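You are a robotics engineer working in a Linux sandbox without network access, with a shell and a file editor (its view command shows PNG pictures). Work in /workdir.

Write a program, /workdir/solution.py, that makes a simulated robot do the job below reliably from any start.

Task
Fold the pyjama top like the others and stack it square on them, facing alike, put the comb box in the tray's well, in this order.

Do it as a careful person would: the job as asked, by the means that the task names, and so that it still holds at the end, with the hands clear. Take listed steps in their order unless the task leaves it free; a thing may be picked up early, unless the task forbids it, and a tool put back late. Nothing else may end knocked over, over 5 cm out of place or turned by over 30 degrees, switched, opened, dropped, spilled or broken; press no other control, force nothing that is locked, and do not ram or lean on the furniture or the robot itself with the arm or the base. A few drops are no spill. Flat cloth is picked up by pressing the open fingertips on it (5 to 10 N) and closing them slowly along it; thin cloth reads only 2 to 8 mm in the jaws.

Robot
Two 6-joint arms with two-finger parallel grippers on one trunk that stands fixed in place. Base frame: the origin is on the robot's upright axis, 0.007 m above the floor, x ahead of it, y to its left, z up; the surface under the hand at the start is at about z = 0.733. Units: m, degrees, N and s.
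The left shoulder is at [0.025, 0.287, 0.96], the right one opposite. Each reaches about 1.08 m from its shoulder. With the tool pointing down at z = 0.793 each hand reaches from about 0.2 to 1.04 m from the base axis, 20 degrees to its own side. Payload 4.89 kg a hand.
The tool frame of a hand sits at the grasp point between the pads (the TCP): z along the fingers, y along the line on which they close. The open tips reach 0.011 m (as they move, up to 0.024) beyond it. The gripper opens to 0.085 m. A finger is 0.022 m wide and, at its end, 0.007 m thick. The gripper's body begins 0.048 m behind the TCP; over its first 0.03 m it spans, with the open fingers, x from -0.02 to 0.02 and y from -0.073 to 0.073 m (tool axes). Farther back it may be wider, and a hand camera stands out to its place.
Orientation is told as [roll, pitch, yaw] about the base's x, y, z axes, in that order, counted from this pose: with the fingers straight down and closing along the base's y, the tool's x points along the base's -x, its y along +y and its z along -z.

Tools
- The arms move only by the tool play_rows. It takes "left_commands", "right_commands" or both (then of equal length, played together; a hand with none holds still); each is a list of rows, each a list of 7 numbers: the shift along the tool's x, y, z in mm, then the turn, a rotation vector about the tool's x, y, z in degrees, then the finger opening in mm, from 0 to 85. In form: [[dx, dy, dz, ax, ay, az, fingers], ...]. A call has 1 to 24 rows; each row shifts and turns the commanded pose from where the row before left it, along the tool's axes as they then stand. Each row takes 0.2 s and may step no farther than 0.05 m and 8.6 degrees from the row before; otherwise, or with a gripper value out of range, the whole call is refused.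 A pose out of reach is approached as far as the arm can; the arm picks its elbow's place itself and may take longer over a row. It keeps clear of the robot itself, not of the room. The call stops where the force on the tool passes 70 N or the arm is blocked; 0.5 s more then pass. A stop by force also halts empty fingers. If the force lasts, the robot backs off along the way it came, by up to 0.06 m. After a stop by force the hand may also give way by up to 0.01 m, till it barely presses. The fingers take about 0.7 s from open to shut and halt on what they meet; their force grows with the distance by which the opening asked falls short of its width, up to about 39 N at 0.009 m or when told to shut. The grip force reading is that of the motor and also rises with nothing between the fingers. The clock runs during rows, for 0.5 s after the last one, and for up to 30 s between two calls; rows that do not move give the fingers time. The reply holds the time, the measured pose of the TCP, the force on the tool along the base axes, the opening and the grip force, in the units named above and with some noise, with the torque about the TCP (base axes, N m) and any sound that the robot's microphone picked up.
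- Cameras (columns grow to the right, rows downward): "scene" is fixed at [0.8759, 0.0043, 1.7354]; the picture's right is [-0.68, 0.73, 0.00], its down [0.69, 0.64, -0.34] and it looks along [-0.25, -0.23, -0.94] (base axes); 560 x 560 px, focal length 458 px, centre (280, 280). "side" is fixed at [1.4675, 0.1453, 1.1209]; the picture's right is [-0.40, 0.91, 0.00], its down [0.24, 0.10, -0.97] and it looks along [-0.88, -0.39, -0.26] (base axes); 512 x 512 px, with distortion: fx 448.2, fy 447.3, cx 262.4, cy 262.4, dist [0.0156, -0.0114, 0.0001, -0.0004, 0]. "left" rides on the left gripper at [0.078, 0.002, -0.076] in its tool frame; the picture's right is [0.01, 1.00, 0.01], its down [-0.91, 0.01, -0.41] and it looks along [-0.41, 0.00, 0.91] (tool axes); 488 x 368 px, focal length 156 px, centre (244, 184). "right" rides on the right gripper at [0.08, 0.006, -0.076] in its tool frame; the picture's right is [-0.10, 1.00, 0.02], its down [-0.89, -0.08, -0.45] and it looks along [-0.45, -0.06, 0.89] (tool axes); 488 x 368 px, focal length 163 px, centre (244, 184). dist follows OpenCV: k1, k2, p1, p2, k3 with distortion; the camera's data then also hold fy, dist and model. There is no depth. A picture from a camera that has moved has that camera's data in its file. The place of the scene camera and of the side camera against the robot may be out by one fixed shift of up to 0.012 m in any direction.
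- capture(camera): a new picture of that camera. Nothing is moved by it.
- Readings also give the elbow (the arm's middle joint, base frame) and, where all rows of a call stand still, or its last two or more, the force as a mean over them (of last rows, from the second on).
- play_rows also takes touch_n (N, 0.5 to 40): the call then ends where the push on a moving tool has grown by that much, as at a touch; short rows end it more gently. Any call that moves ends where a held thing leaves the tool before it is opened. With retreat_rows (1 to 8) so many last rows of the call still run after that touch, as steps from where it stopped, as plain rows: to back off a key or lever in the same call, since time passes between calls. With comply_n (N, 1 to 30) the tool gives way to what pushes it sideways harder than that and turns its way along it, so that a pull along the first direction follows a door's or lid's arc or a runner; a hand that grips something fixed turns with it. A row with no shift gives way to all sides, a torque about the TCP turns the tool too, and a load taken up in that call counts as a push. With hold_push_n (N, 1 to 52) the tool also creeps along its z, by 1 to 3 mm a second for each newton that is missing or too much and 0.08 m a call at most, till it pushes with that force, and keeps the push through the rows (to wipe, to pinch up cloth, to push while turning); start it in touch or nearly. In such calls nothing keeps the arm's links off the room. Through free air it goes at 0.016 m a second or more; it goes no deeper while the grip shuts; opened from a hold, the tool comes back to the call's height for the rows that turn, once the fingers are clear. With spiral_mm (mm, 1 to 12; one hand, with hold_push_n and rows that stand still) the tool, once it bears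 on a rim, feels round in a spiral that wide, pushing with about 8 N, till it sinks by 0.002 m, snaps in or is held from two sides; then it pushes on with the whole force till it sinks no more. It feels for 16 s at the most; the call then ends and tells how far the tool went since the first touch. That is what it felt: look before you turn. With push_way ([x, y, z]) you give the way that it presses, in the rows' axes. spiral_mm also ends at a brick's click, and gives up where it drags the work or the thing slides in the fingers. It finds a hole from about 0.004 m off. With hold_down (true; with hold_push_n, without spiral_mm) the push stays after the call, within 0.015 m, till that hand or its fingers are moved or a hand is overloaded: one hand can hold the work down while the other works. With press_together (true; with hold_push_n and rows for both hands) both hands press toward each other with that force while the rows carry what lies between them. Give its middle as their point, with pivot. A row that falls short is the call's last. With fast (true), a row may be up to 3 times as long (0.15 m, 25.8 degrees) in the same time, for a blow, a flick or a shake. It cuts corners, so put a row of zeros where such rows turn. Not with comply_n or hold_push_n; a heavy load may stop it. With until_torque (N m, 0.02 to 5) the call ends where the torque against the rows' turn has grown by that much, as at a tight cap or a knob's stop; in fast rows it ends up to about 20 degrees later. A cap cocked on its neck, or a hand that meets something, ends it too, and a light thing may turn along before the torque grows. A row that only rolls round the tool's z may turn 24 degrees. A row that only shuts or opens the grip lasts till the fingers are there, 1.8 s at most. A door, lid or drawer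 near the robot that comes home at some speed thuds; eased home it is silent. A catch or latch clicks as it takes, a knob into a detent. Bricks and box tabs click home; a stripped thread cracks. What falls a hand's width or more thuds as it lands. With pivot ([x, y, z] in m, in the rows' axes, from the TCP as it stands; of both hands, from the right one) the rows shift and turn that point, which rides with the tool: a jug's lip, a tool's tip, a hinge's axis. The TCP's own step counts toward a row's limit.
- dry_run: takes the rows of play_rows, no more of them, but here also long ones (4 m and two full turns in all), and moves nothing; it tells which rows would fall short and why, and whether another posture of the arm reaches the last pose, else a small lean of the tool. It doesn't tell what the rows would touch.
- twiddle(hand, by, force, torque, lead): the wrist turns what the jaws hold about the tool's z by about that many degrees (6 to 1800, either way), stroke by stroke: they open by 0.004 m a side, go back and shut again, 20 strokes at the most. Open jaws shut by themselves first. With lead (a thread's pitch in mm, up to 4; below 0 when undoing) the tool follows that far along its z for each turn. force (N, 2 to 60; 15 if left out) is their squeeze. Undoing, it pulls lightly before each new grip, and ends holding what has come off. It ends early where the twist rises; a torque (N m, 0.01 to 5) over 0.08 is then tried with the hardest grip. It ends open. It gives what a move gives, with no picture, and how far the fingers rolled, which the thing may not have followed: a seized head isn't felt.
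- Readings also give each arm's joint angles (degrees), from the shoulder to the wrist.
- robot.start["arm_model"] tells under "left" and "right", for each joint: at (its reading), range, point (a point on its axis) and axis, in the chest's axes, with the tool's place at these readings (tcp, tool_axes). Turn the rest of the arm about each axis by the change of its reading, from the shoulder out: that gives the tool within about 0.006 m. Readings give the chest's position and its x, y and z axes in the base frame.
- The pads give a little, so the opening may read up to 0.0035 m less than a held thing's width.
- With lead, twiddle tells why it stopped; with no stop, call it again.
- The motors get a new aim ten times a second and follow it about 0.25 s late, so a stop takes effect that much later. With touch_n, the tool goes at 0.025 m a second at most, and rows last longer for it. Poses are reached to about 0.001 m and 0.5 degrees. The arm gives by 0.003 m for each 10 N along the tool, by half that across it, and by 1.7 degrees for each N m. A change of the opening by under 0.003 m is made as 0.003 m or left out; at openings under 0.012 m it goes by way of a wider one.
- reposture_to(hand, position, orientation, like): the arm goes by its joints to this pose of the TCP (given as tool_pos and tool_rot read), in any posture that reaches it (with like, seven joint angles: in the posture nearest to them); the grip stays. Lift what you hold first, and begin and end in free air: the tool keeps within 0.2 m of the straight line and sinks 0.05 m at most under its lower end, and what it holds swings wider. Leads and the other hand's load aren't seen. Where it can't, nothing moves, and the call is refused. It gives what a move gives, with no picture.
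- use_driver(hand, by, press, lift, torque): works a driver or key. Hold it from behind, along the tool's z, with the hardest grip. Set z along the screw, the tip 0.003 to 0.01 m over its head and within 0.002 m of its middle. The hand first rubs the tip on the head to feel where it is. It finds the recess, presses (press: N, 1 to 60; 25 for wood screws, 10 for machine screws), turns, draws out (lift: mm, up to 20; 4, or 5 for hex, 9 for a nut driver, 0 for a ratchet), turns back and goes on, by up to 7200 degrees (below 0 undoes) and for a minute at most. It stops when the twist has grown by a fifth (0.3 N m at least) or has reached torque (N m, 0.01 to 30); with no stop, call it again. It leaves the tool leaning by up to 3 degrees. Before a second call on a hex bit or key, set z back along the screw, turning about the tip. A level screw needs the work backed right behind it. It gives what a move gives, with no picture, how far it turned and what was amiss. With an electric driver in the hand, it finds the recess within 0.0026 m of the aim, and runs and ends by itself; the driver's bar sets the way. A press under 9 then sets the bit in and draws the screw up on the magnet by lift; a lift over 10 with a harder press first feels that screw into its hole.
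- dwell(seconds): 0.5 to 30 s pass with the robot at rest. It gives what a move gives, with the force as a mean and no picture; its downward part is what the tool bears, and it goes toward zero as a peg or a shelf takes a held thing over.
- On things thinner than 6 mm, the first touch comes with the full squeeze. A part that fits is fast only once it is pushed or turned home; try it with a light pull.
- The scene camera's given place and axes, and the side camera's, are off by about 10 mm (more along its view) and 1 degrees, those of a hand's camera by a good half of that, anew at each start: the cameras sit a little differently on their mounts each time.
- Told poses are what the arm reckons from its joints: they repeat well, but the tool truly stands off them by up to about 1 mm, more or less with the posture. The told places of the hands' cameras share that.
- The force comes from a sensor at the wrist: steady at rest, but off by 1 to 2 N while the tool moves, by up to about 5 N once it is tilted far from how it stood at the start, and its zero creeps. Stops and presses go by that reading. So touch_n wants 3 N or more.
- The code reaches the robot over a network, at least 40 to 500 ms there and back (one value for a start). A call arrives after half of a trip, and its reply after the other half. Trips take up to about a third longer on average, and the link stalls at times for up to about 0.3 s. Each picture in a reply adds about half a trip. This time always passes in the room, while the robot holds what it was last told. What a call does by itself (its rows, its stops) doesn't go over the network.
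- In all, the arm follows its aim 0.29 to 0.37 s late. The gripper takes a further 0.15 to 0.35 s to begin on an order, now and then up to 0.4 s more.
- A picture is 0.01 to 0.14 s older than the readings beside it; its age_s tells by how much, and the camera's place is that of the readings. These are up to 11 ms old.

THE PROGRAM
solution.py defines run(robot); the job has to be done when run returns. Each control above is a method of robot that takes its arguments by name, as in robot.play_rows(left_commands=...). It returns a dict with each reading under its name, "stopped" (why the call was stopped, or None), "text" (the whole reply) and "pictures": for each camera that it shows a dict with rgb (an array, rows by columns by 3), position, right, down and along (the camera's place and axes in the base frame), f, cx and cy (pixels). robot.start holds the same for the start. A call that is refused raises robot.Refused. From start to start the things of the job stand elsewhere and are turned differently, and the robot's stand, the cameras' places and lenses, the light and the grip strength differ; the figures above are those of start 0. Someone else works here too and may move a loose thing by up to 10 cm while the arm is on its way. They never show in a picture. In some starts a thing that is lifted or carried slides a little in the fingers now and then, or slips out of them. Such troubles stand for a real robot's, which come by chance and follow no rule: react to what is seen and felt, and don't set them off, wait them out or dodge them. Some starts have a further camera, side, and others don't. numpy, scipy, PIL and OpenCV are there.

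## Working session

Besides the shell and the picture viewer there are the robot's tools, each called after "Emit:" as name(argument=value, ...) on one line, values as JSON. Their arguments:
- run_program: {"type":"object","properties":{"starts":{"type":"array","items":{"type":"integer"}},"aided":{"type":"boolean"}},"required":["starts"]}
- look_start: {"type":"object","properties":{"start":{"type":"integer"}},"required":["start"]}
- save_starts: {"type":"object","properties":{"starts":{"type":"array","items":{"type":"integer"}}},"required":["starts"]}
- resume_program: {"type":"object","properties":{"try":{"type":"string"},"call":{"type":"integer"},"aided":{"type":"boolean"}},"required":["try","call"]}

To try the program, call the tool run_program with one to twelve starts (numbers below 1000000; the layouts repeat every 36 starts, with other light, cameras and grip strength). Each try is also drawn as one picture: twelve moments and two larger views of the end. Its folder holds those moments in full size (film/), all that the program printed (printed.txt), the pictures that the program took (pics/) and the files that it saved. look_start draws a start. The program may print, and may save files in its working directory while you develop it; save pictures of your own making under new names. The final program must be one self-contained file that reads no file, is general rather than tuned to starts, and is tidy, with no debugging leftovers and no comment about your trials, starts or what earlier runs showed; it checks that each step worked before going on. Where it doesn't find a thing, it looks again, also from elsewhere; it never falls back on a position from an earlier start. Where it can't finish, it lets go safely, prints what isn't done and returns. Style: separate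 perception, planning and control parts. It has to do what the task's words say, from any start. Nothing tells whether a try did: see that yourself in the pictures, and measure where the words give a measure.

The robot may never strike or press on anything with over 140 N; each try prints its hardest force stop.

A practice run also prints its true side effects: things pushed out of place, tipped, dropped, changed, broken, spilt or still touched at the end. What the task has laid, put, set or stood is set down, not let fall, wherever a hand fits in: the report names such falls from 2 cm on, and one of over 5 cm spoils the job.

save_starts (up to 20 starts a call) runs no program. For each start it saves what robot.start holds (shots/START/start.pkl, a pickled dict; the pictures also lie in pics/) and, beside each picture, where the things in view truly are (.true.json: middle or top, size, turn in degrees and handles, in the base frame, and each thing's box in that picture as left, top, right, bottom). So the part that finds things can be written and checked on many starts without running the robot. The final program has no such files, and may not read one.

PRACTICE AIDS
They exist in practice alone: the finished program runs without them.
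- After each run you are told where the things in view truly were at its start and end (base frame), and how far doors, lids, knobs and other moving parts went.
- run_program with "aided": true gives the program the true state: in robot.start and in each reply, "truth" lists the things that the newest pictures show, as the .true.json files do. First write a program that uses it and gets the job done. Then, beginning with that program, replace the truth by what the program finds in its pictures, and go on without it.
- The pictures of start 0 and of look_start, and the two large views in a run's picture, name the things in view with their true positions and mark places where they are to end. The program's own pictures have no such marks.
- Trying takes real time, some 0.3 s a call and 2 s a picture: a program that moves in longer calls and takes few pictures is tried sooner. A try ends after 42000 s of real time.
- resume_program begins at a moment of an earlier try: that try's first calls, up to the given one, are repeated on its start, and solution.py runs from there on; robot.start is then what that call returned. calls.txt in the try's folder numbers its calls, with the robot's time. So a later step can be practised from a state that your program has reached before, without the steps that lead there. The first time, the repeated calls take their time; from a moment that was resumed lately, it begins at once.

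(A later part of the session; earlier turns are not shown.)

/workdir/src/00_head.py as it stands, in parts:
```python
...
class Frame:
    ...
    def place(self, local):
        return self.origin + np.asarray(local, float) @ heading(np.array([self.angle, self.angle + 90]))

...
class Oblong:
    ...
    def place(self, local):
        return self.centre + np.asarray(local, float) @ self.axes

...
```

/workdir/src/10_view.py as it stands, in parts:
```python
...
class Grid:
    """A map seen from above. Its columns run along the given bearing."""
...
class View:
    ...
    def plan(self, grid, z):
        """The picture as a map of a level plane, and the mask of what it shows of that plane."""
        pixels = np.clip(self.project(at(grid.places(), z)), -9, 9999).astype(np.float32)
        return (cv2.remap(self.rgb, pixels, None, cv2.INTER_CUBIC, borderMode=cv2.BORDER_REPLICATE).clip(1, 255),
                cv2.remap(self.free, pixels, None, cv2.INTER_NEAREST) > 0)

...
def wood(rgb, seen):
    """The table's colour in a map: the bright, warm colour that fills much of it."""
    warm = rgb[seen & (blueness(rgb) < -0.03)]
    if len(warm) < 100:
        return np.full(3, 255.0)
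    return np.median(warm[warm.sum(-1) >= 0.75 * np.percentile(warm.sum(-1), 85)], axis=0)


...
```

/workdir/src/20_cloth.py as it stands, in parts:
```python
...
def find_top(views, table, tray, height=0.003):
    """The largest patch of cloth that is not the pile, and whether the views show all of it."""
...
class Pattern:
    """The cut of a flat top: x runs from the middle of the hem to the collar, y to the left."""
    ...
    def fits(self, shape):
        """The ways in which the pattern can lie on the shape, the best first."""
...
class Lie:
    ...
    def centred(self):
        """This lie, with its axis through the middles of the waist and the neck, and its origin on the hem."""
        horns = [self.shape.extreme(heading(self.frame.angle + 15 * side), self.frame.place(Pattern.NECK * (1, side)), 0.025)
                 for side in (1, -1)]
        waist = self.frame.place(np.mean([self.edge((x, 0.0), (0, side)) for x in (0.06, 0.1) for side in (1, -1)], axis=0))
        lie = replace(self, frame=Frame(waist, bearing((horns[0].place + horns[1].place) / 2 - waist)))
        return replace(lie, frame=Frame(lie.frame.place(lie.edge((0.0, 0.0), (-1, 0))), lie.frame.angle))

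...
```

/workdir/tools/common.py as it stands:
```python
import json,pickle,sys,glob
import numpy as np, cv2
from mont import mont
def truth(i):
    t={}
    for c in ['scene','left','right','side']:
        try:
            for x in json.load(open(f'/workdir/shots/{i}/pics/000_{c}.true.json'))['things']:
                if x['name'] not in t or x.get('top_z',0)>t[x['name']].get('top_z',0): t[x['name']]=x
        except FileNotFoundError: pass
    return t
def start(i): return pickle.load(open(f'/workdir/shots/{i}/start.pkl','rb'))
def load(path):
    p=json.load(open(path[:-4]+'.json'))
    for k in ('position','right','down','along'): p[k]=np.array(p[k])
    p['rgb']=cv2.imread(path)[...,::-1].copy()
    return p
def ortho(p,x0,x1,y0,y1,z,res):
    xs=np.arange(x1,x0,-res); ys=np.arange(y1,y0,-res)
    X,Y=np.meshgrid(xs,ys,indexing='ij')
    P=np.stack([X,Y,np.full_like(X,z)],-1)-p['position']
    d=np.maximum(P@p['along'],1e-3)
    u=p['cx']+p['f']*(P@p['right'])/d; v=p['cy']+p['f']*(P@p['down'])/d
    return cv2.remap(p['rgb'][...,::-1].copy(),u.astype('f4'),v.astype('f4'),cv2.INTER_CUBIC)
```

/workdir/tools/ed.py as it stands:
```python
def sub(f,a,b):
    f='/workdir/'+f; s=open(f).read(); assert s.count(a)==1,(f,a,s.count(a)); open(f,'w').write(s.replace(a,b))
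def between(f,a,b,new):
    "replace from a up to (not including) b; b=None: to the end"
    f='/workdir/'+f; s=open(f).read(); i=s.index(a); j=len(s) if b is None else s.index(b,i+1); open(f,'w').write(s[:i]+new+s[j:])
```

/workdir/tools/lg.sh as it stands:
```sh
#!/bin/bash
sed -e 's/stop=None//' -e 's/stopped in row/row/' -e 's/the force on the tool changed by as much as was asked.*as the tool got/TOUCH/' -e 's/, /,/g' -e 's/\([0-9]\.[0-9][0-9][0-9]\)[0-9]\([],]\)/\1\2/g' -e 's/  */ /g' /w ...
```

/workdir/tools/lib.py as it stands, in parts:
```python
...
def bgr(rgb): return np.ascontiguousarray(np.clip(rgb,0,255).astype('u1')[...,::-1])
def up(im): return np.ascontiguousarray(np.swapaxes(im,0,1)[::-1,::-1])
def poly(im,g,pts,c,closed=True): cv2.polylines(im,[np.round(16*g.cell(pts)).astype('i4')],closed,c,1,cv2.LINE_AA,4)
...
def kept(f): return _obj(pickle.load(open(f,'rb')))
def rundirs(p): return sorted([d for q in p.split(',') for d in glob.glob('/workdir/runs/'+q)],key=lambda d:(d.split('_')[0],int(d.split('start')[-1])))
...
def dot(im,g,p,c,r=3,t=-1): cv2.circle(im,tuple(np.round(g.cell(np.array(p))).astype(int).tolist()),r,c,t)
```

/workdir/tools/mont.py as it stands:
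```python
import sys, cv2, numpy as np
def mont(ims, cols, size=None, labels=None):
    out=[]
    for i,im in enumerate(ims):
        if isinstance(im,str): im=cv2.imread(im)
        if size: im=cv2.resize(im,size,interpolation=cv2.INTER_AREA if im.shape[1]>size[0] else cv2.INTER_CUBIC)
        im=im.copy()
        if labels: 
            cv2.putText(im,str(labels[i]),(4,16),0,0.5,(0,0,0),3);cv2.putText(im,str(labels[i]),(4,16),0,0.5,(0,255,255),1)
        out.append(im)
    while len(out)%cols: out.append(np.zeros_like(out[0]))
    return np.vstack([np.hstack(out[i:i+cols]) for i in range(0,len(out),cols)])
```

View /workdir/view/a.png

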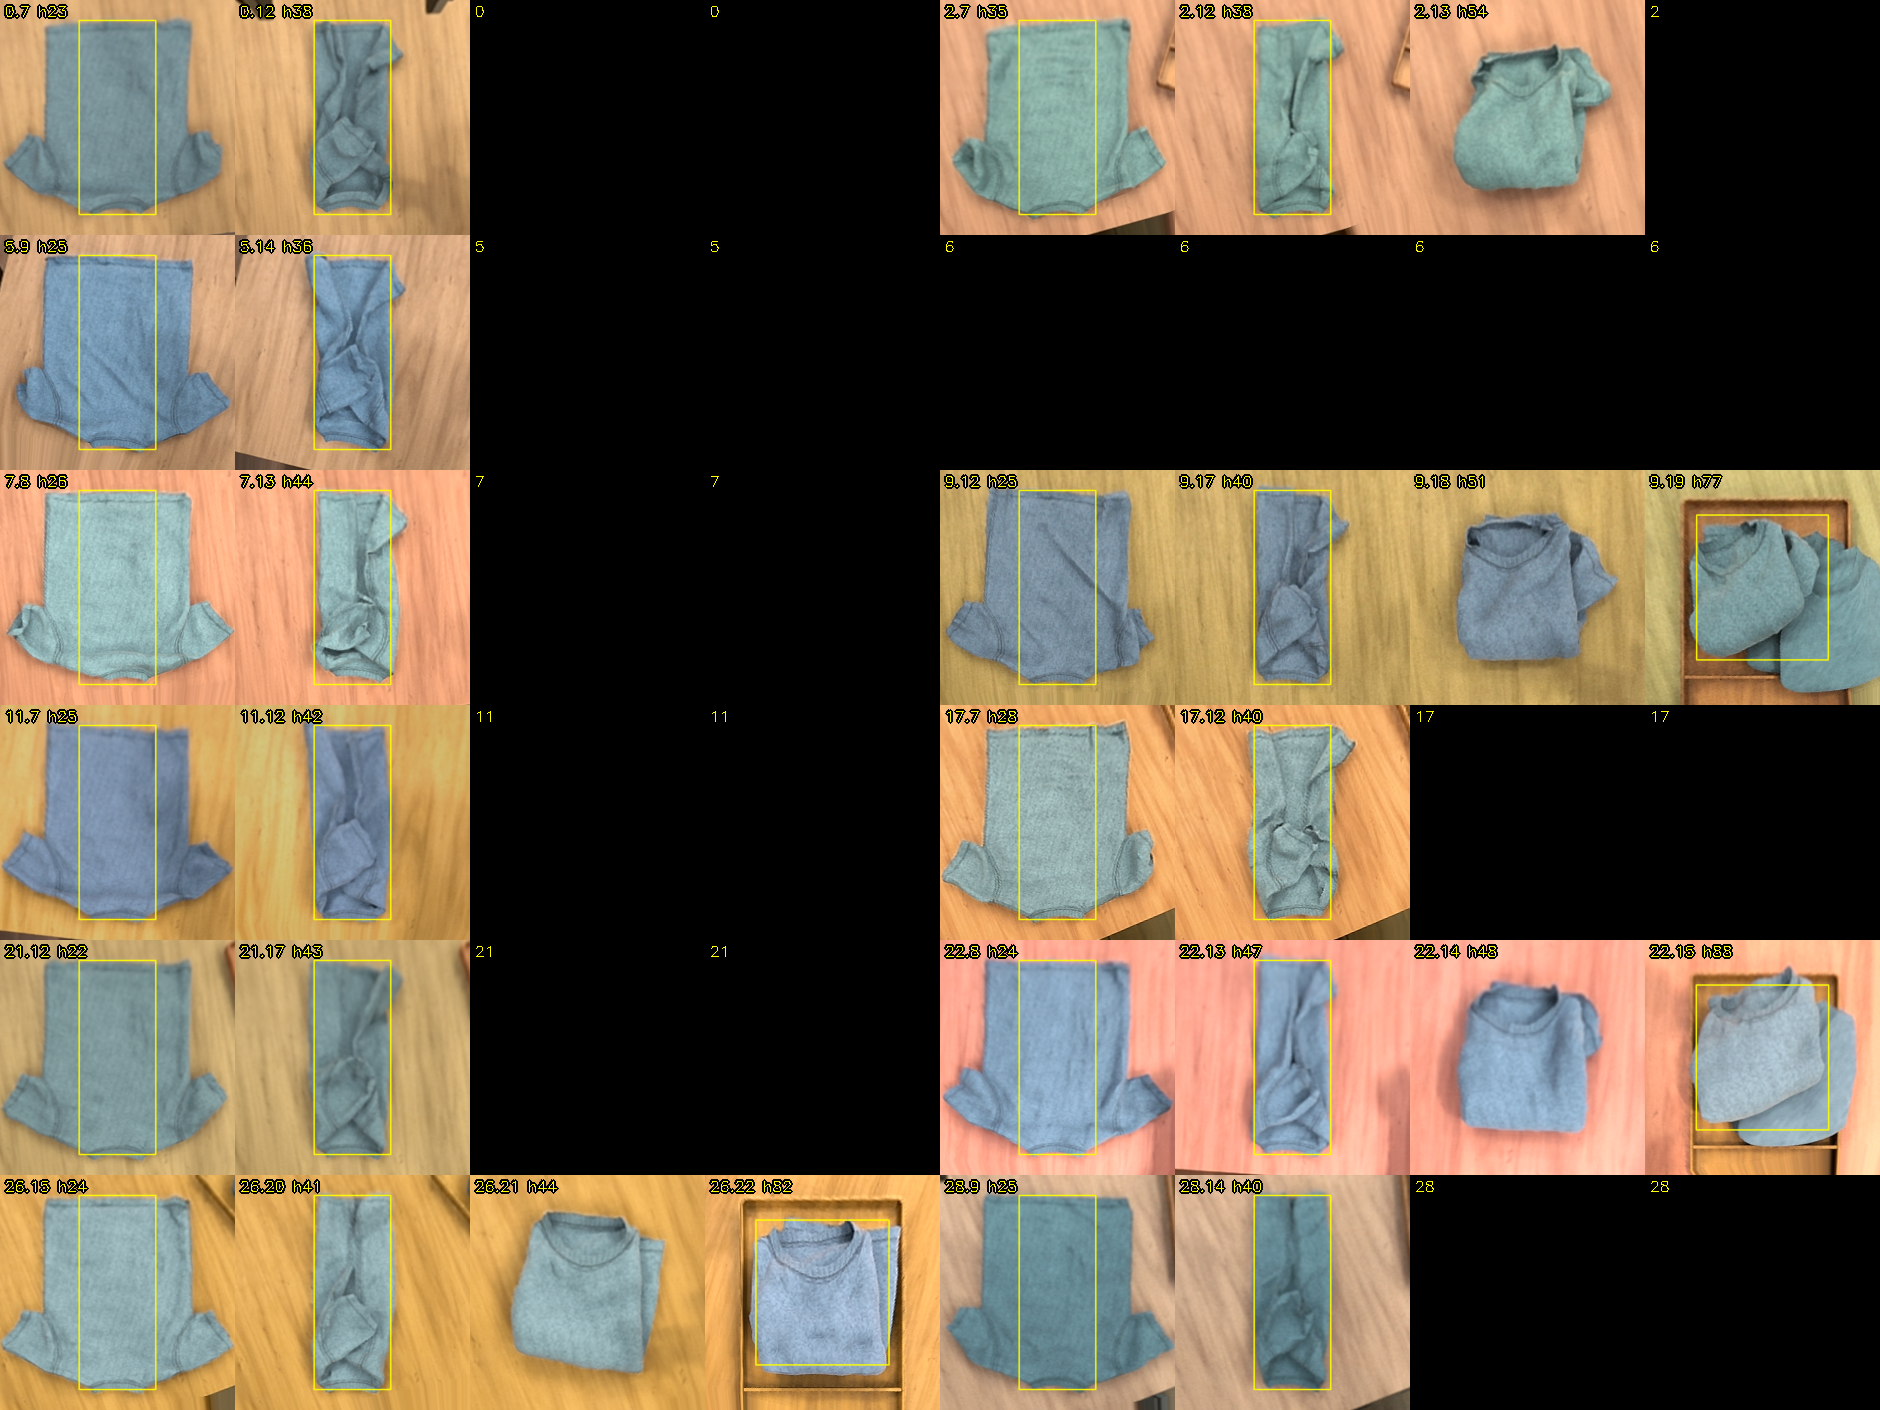

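```bash
cd /workdir/tools; for s in 0 5 7 11 21 26 28; do echo "== $s"; ./lg.sh 018_start$s | grep -A9 " half " | cut -c1-230 | grep -v -E "File|Trace|packet|\^"; done; cat looks.py st3.py
```

```text
== 0
 1151 half [0.006 0. ] [0.365 0. ] [[ 0.373 -0.056]
 [ 0.365 0.057]]
 1152 {'drag': 0.16,'options': [12,12]}
 1154 #90 t=190.2 l:[0.683,0.254,0.848][0.1,0.1,-100.4] F[-0.8,0.1,0.1] w0.0295 g0.0 r:[0.672,0.148,0.849][-0.4,-9.1,79.2] F[1.5,0.5,0.2] w0.0292 g0.1
 1163 #91 t=192.0 l:[0.683,0.253,0.760][0.4,0.2,-100.9] F[-1.4,-0.5,4.8] w0.0295 g0.0 r:[0.671,0.147,0.760][0.1,-9.1,79.1] F[0.6,1.0,2.9] w0.0292 g0.2
 1191 #92 t=194.7 l:[0.698,0.251,0.760][0.1,0.3,-100.9] F[-0.9,0.0,5.8] w0.0 g1.1 r:[0.671,0.147,0.760][0.0,-9.1,79.2] F[1.1,0.8,3.6] w0.0292 g0.5
== 5
 1575 half [0.005 0. ] [0.37 0. ] [[ 0.355 -0.059]
 [ 0.378 0.053]]
 1575 {'drag': 0.14,'options': [12,12]}
 1578 #118 t=273.5 l:[0.703,0.144,0.856][-0.2,0.0,-89.4] F[-0.1,0.2,-0.2] w0.0295 g0.0 r:[0.681,0.036,0.858][0.0,-9.0,90.5] F[-0.8,1.4,-0.6] w0.0288 g0.0
 1583 #119 t=275.3 l:[0.703,0.142,0.768][0.1,0.0,-89.4] F[-0.7,-0.1,5.7] w0.03 g0.5 r:[0.681,0.036,0.769][-0.2,-9.0,91.1] F[-0.7,0.9,5.2] w0.0288 g0.3
 1599 #120 t=277.4 l:[0.718,0.142,0.769][0.1,0.1,-89.5] F[-2.6,0.1,7.2] w0.0052 g5.1 r:[0.681,0.036,0.769][-0.3,-9.0,91.1] F[-1.1,0.9,5.6] w0.0288 g0.1
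 1615 #121 t=279.6 l:[0.718,0.142,0.769][0.2,0.1,-89.5] F[-2.4,-0.2,7.1] w0.0052 g4.4 r:[0.696,0.036,0.77][-0.2,-9.1,91.1] F[-2.4,1.1,8.3] w0.0008 g26.1
 1654 #122 t=285.3 l:[0.904,0.144,0.779][-5.3,-3.5,-89.8] F[-0.2,0.3,2.0] w0.002 g25.8 r:[0.879,0.036,0.778][-1.1,-18.2,92.8] F[-0.3,1.7,0.9] w0.0004 g25.1
== 7
 1228 half [0. 0.] [0.365 0. ] [[ 0.353 -0.05 ]
 [ 0.37 0.062]]
 1228 {'drag': 0.16,'options': [12,12]}
 1230 #106 t=188.5 l:[0.697,0.259,0.844][0.0,-0.1,-98.9] F[0.4,1.0,0.6] w0.03 g0.3 r:[0.661,0.156,0.846][0.3,-8.4,81.4] F[-0.3,0.3,0.0] w0.0291 g0.0
 1238 #107 t=190.0 l:[0.697,0.258,0.756][0.2,0.0,-98.9] F[0.0,0.2,5.8] w0.03 g0.3 r:[0.666,0.156,0.758][-0.3,-9.6,81.4] F[-1.1,0.0,3.5] w0.0291 g0.1
 1259 #108 t=191.9 l:[0.712,0.256,0.756][0.2,-0.1,-98.9] F[-1.5,1.1,8.2] w0.004 g20.7 r:[0.666,0.156,0.758][-0.4,-9.6,81.4] F[-0.9,0.2,4.1] w0.0291 g0.1
 1282 #109 t=193.8 l:[0.712,0.256,0.756][0.2,0.0,-98.9] F[-0.9,1.1,7.9] w0.004 g19.8 r:[0.681,0.154,0.758][-0.3,-9.6,81.1] F[-1.9,-0.2,5.8] w0.0016 g0.1
 1333 #110 t=198.5 l:[0.879,0.232,0.766][-13.2,1.0,-98.8] F[1.2,1.1,2.2] w0.004 g19.6 r:[0.841,0.123,0.769][1.7,-24.9,84.2] F[-0.3,0.3,0.3] w0.0 g42.6
== 11
 961 half [0.008 0. ] [0.382 0. ] [[ 0.369 -0.06 ]
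 [ 0.375 0.052]]
 961 {'drag': 0.13,'options': [12,12]}
 964 #96 t=175.1 l:[0.684,0.167,0.859][0.1,-0.2,-96.8] F[0.4,0.1,-0.6] w0.03 g0.1 r:[0.664,0.063,0.86][0.2,-9.0,83.2] F[0.1,0.6,0.1] w0.0296 g0.0
 974 #97 t=176.6 l:[0.685,0.168,0.772][0.2,0.2,-96.8] F[0.5,-0.2,9.1] w0.0308 g1.4 r:[0.666,0.062,0.773][-0.1,-9.1,83.2] F[-0.2,-0.9,6.4] w0.0296 g0.1
 1009 #98 t=178.5 l:[0.699,0.166,0.773][0.5,0.1,-96.8] F[-0.8,-0.2,6.9] w0.0 g17.8 r:[0.666,0.062,0.773][-0.2,-9.0,83.2] F[-0.5,-1.0,6.5] w0.0296 g0.0
== 21
 1640 half [0.008 0. ] [0.379 0. ] [[ 0.374 -0.061]
 [ 0.39 0.051]]
 1640 {'drag': 0.16,'options': [12,12]}
 1643 #134 t=264.3 l:[0.709,0.316,0.856][0.1,-0.1,-100.5] F[0.5,0.3,0.1] w0.0299 g0.1 r:[0.673,0.210,0.856][0.1,-17.8,79.2] F[-0.4,-1.5,-0.8] w0.0288 g0.0
 1648 #135 t=265.9 l:[0.710,0.316,0.770][0.0,0.3,-101.0] F[-0.6,0.9,4.8] w0.0304 g0.5 r:[0.674,0.212,0.772][-0.4,-18.0,79.4] F[-1.1,-1.8,2.1] w0.0288 g0.0
 1664 #136 t=267.9 l:[0.725,0.313,0.770][-0.2,0.0,-101.0] F[-0.3,1.1,6.8] w0.0 g1.0 r:[0.674,0.212,0.772][-0.4,-18.0,79.4] F[-1.0,-1.7,3.1] w0.0288 g0.0
== 26
 2182 half [0.005 0. ] [0.381 0. ] [[ 0.373 -0.063]
 [ 0.385 0.049]]
 2183 {'drag': 0.16,'options': [12,12]}
 2185 #183 t=408.0 l:[0.668,0.390,0.851][0.2,-0.2,73.7] F[-0.5,-0.5,-1.3] w0.03 g0.0 r:[0.622,0.278,0.850][-0.2,-45.0,74.3] F[-1.4,2.3,-0.6] w0.0295 g0.0
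 2189 #184 t=409.7 l:[0.668,0.390,0.761][-0.3,0.3,74.2] F[-0.5,-0.6,4.6] w0.0304 g0.7 r:[0.623,0.277,0.761][0.2,-45.1,74.1] F[-1.5,2.3,2.2] w0.0295 g0.3
 2204 #185 t=411.7 l:[0.682,0.386,0.762][-0.3,-0.1,74.2] F[-2.6,0.7,8.1] w0.0024 g19.2 r:[0.623,0.277,0.761][0.2,-45.1,74.1] F[-0.9,2.4,2.0] w0.0295 g0.1
 2226 #186 t=414.3 l:[0.682,0.386,0.762][-0.3,-0.1,74.2] F[-2.4,0.8,7.7] w0.0024 g20.4 r:[0.637,0.274,0.760][0.2,-45.5,73.8] F[-2.0,3.0,5.7] w0.002 g20.0
 2263 #187 t=419.4 l:[0.861,0.336,0.769][21.4,-0.9,74.2] F[-2.1,-1.2,0.9] w0.0024 g20.1 r:[0.818,0.221,0.769][33.0,-39.4,51.4] F[-1.6,2.6,-0.4] w0.002 g19.7
 2280 #188 t=422.9 l:[0.852,0.328,0.862][21.2,-1.5,74.2] F[-1.0,0.1,-1.1] w0.0204 g0.1 r:[0.830,0.202,0.863][33.6,-39.9,51.0] F[-2.2,2.7,-0.9] w0.0204 g0.0
 2284 #189 t=426.0 l:[0.820,0.309,0.981][0.2,9.9,1.8] F[-1.3,-0.2,-1.2] w0.0853 g0.1 r:[0.583,-0.499,1.014][0.1,-10.0,-23.3] F[-0.6,0.2,1.0] w0.0204 g0.0
== 28
 1396 half [0.002 0. ] [0.372 0. ] [[ 0.361 -0.059]
 [ 0.381 0.053]]
 1396 {'drag': 0.16,'options': [12,12]}
 1399 #122 t=234.9 l:[0.610,0.422,0.847][-0.2,0.0,-97.3] F[0.1,0.0,0.5] w0.0295 g0.1 r:[0.584,0.316,0.852][-0.1,-18.1,82.8] F[0.3,0.9,-1.5] w0.0288 g0.0
 1408 #123 t=236.5 l:[0.611,0.422,0.761][0.1,0.0,-97.0] F[0.3,0.5,3.8] w0.0295 g0.0 r:[0.576,0.316,0.762][-0.2,-18.1,82.8] F[0.3,1.3,0.5] w0.0288 g0.4
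 1427 #124 t=238.5 l:[0.625,0.420,0.761][-0.1,0.0,-97.0] F[-2.8,-0.4,8.2] w0.0013 g96.2 r:[0.576,0.316,0.762][-0.2,-18.1,82.9] F[0.5,1.8,1.4] w0.0288 g0.4
 1445 #125 t=240.4 l:[0.625,0.420,0.761][-0.1,0.0,-97.0] F[-2.3,-0.4,8.3] w0.0013 g97.0 r:[0.591,0.314,0.762][-0.2,-18.2,82.9] F[-1.6,1.2,8.4] w0.0 g76.0
# looks.py runs [cols] [pattern]
from lib import *
PAT=Pattern(); cols=int(sys.argv[2]); ims=[];lab=[]
for d in rundirs(sys.argv[1]):
    S=kept(glob.glob(d+'/k*_survey.pkl')[0]); tab,tray=S['table'],S['tray']
    for f in sorted(glob.glob(d+'/k*_look.pkl'))[int(sys.argv[3]) if len(sys.argv)>3 else 0:]:
        k=kept(f); s,_=find_top(k['views'],tab,tray)
        if s is None: continue
        g=Grid((s.outline.min(0)+s.outline.max(0))/2,.52,.52*cols/1900); v=k['views'][-1]
        im=bgr(v.plan(g,tab.z+.003)[0]*170/v.wood[1]); t=top_truth(k)
        if t:
            for p,c in zip(t['own_corners']+[t['neck']],[(0,0,255)]*2+[(0,255,0)]*2+[(255,0,255)]): dot(im,g,p,c)
        if 'frame' in k:
            w=k.get('width',0)
            for y in(w/2,-w/2): dot(im,g,k['frame'].place((0,y)),(255,255,255),6,1)
        L=PAT.fits(s); poly(im,g,L[0].frame.place(PAT.OUTLINE),(0,255,255))
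        for side in (1,-1):
            for q,c in((L[0].corner(Pattern.HEM*(1,side)),(0,0,255)),(L[0].corner(Pattern.SLEEVE*(1,side)),(0,255,0))):
                if q: dot(im,g,q.place,c,8,2)
        ims.append(up(im)); lab.append(f"{d.split('start')[1]}.{f.split('/k')[-1][:2]} a{s.area:.3f} w{k.get('width',0):.2f} s{L[0].score:.2f} {L[1].score:.2f}")
    while len(ims)%cols: ims.append(np.zeros_like(ims[0])); lab.append('')
cv2.imwrite('../view/a.png',mont(ims,cols,None,lab))
from lib import *
PAT=Pattern(); ims=[]; lab=[]
for st,k0 in((6,7),(26,9),(17,7)):
    d=f'/workdir/runs/017_start{st}'; S=kept(d+'/k01_survey.pkl'); tab,tray=S['table'],S['tray']; fr=None
    for n in (k0,k0+2,k0+3,k0+4,k0+5):
        k=kept(glob.glob(d+f'/k{n:02d}_*')[0]); v=k['views'][-1]; s,_=find_top(k['views'],tab,tray); fr=fr or PAT.fits(s)[0].centred().frame
        g=Grid(fr.place((.19,0)),.46,.46/376,fr.angle); im=bgr(v.plan(g,tab.z+.005)[0]*190/v.wood[1]); poly(im,g,fr.place([(0,.075),(.38,.075),(.38,-.075),(0,-.075)]),(0,255,255))
        ims.append(cv2.resize(up(im),(376,376))); lab.append(f'{st}.{n}')
cv2.imwrite('../view/a.png',mont(ims,5,None,lab))
```

```bash
cd /workdir/tools && python3 looks.py '018_start6,018_start26' 8
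```

```text
(no output)
```

View /workdir/view/a.png

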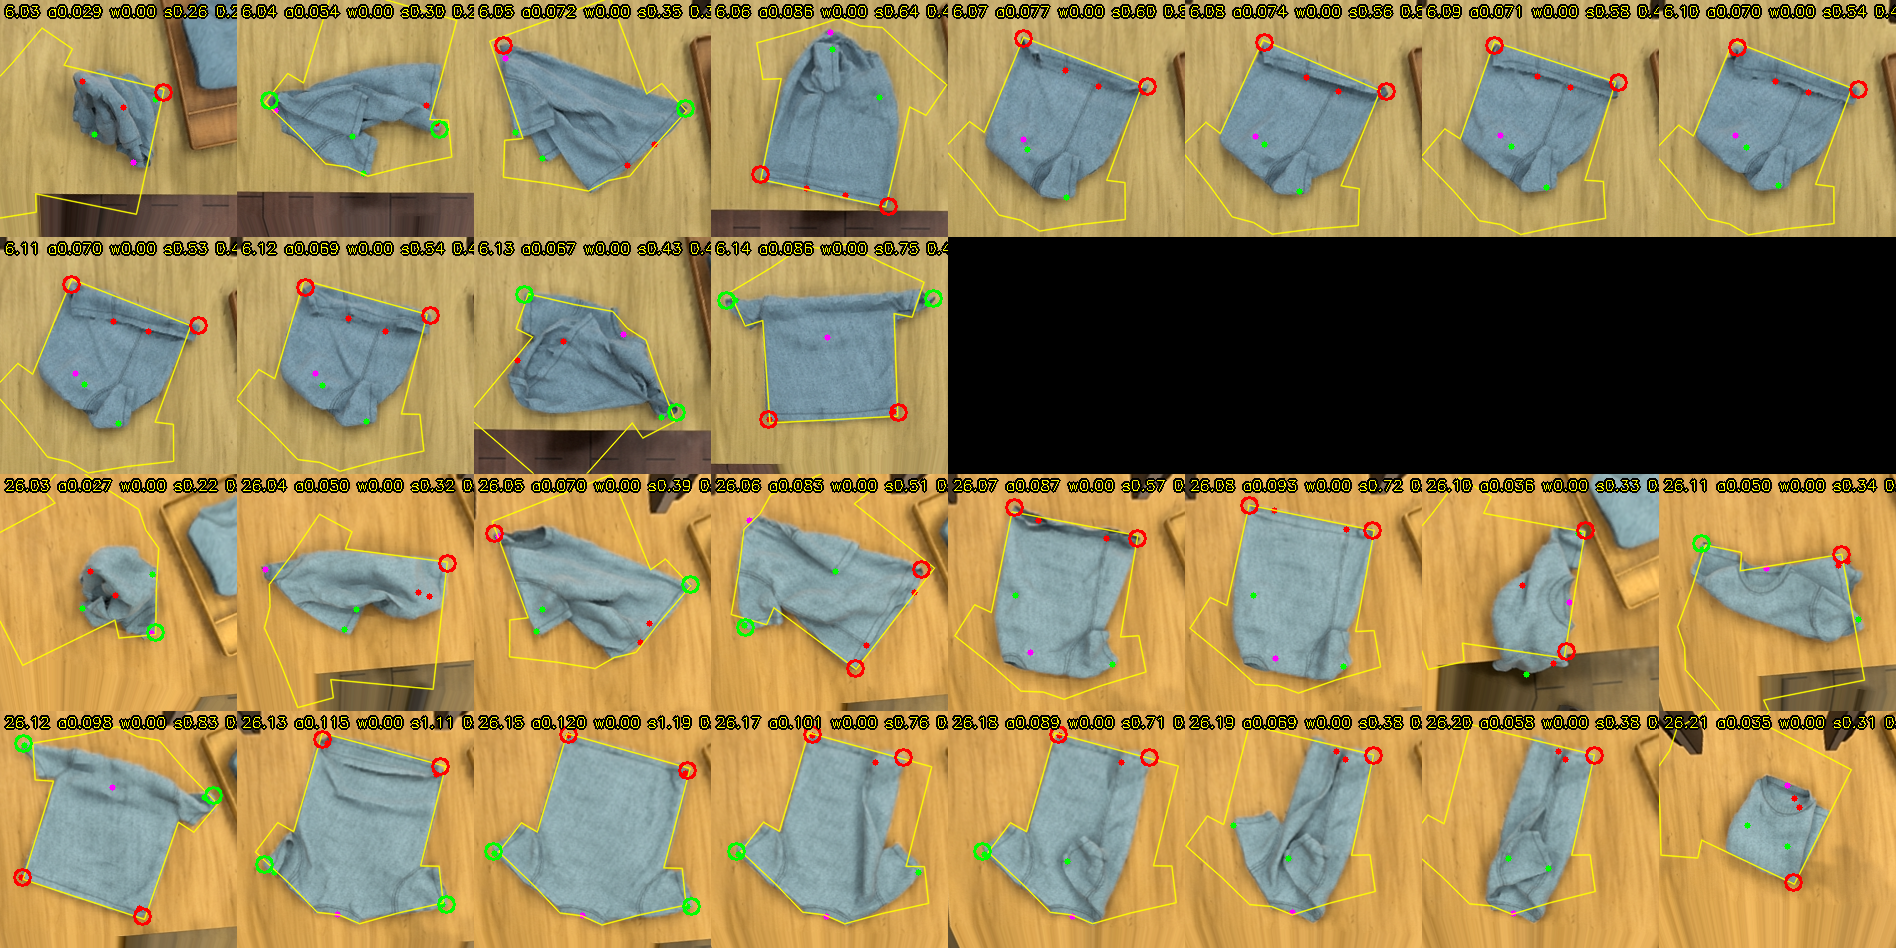

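```bash
cd /workdir/tools && cat > st3.py <<'EOF'
# st3.py runs [cols]: the looks from the flat top to the packet, in the top's frame, with the planned spots
from lib import *
import re
PAT=Pattern(); ims=[]; lab=[]; cols=int(sys.argv[2]) if len(sys.argv)>2 else 8; W=1880//cols
for d in rundirs(sys.argv[1]):
    st=d.split('start')[1]; S=kept(sorted(glob.glob(f'/workdir/runs/*_start{st}/k01_survey.pkl'))[-1]); tab,tray=S['table'],S['tray']; fr=None; last=None; seq=[]
    for l in open(d+'/log.txt'):
        if m:=re.search(r'keep (\d+) look',l):
            last=int(m[1])
            if seq: seq.append([last,None])
        if m:=re.search(r" fold \[.*?\] \[(.*?)\] \[(.*?)\]",l):
            seq=seq or [[last,None]]; seq[-1][1]=np.array([m[1].split(),m[2].split()],float)
        if ' half ' in l: break
    for n,pts in seq:
        k=kept(glob.glob(d+f'/k{n:02d}_*')[0]); v=k['views'][-1]; s,_=find_top(k['views'],tab,tray)
        if not fr: fr=PAT.fits(s)[0].centred().frame; continue
        g=Grid(fr.place((.19,0)),(.44,.36),.36/W,fr.angle+180); im=bgr(v.plan(g,tab.z+.005)[0]*190/v.wood[1]); poly(im,g,fr.place([(0,.075),(.38,.075),(.38,-.075),(0,-.075)]),(0,255,255))
        if pts is not None: dot(im,g,fr.place(pts[0]),(0,0,255)); dot(im,g,fr.place(pts[1]),(255,0,0))
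        ims.append(cv2.resize(up(im),(W,W*44//36))); lab.append(f'{st}.{n}')
cv2.imwrite('../view/a.png',mont(ims,cols,None,lab))
EOF
python3 st3.py 018_start0,018_start5,018_start7,018_start11,018_start21,018_start22,018_start26,018_start28
```

```text
Traceback (most recent call last):
  File "/workdir/tools/st3.py", line 20, in <module>
    cv2.imwrite('../view/a.png',mont(ims,cols,None,lab))
                                ~~~~^^^^^^^^^^^^^^^^^^^
  File "/workdir/tools/mont.py", line 12, in mont
    return np.vstack([np.hstack(out[i:i+cols]) for i in range(0,len(out),cols)])
           ~~~~~~~~~^^^^^^^^^^^^^^^^^^^^^^^^^^^^^^^^^^^^^^^^^^^^^^^^^^^^^^^^^^^^
ValueError: need at least one array to concatenate
```

View /workdir/view/a.png

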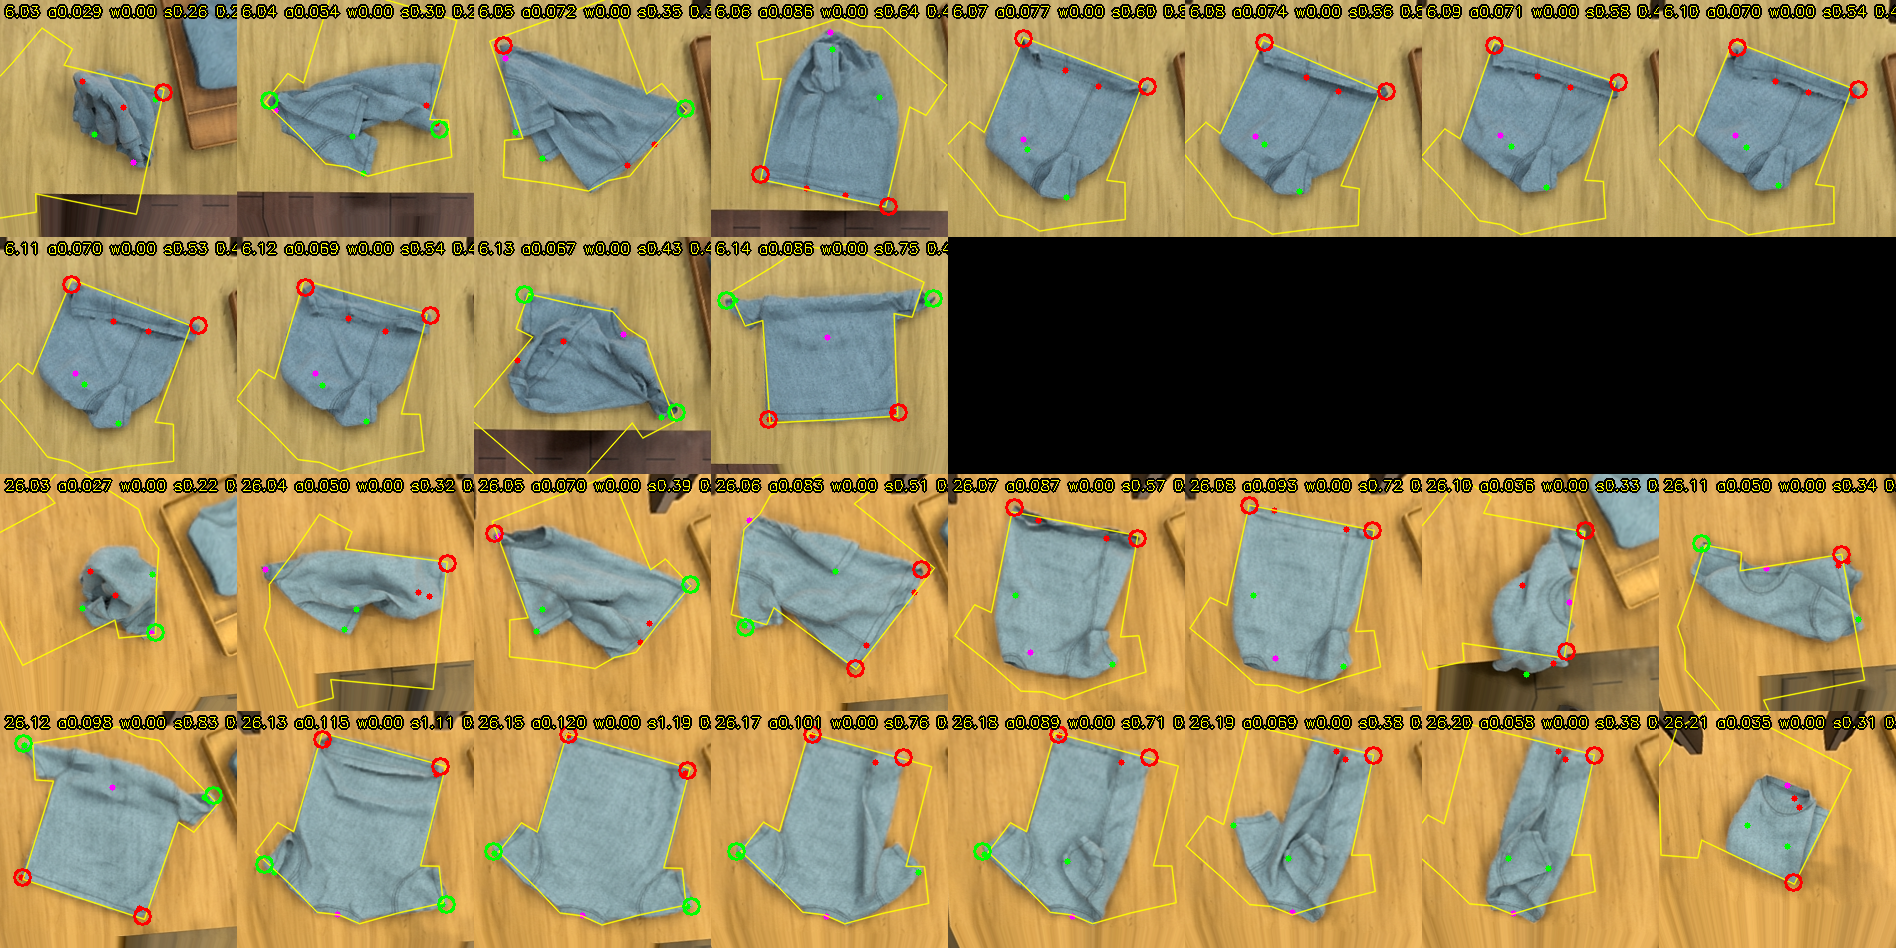

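```bash
cd /workdir/tools && grep " fold " ../runs/018_start0/log.txt; python3 - <<'EOF'
from ed import *
sub('tools/st3.py',r'''\[(.*?)\] \[(.*?)\]",l):''',r'''[\[(](.*?)[\])] [\[(](.*?)[\])]",l.replace(',',' ')):''')
EOF
python3 st3.py 018_start0,018_start5,018_start7,018_start11,018_start21,018_start22,018_start26,018_start28 && echo ok
```

```text
  705 fold ['left'] [0.11 0.14] (0.11, 0.009999999999999981) 0.9608
  803 fold ['left'] [0.197 0.132] (0.2375, -0.04200000000000001) 0.7897
  894 fold ['left'] [ 0.11 -0.14] (0.11, -0.009999999999999981) 0.997
 1030 fold ['left'] [ 0.217 -0.185] (0.2375, 0.04200000000000001) 0.8028
ok
```

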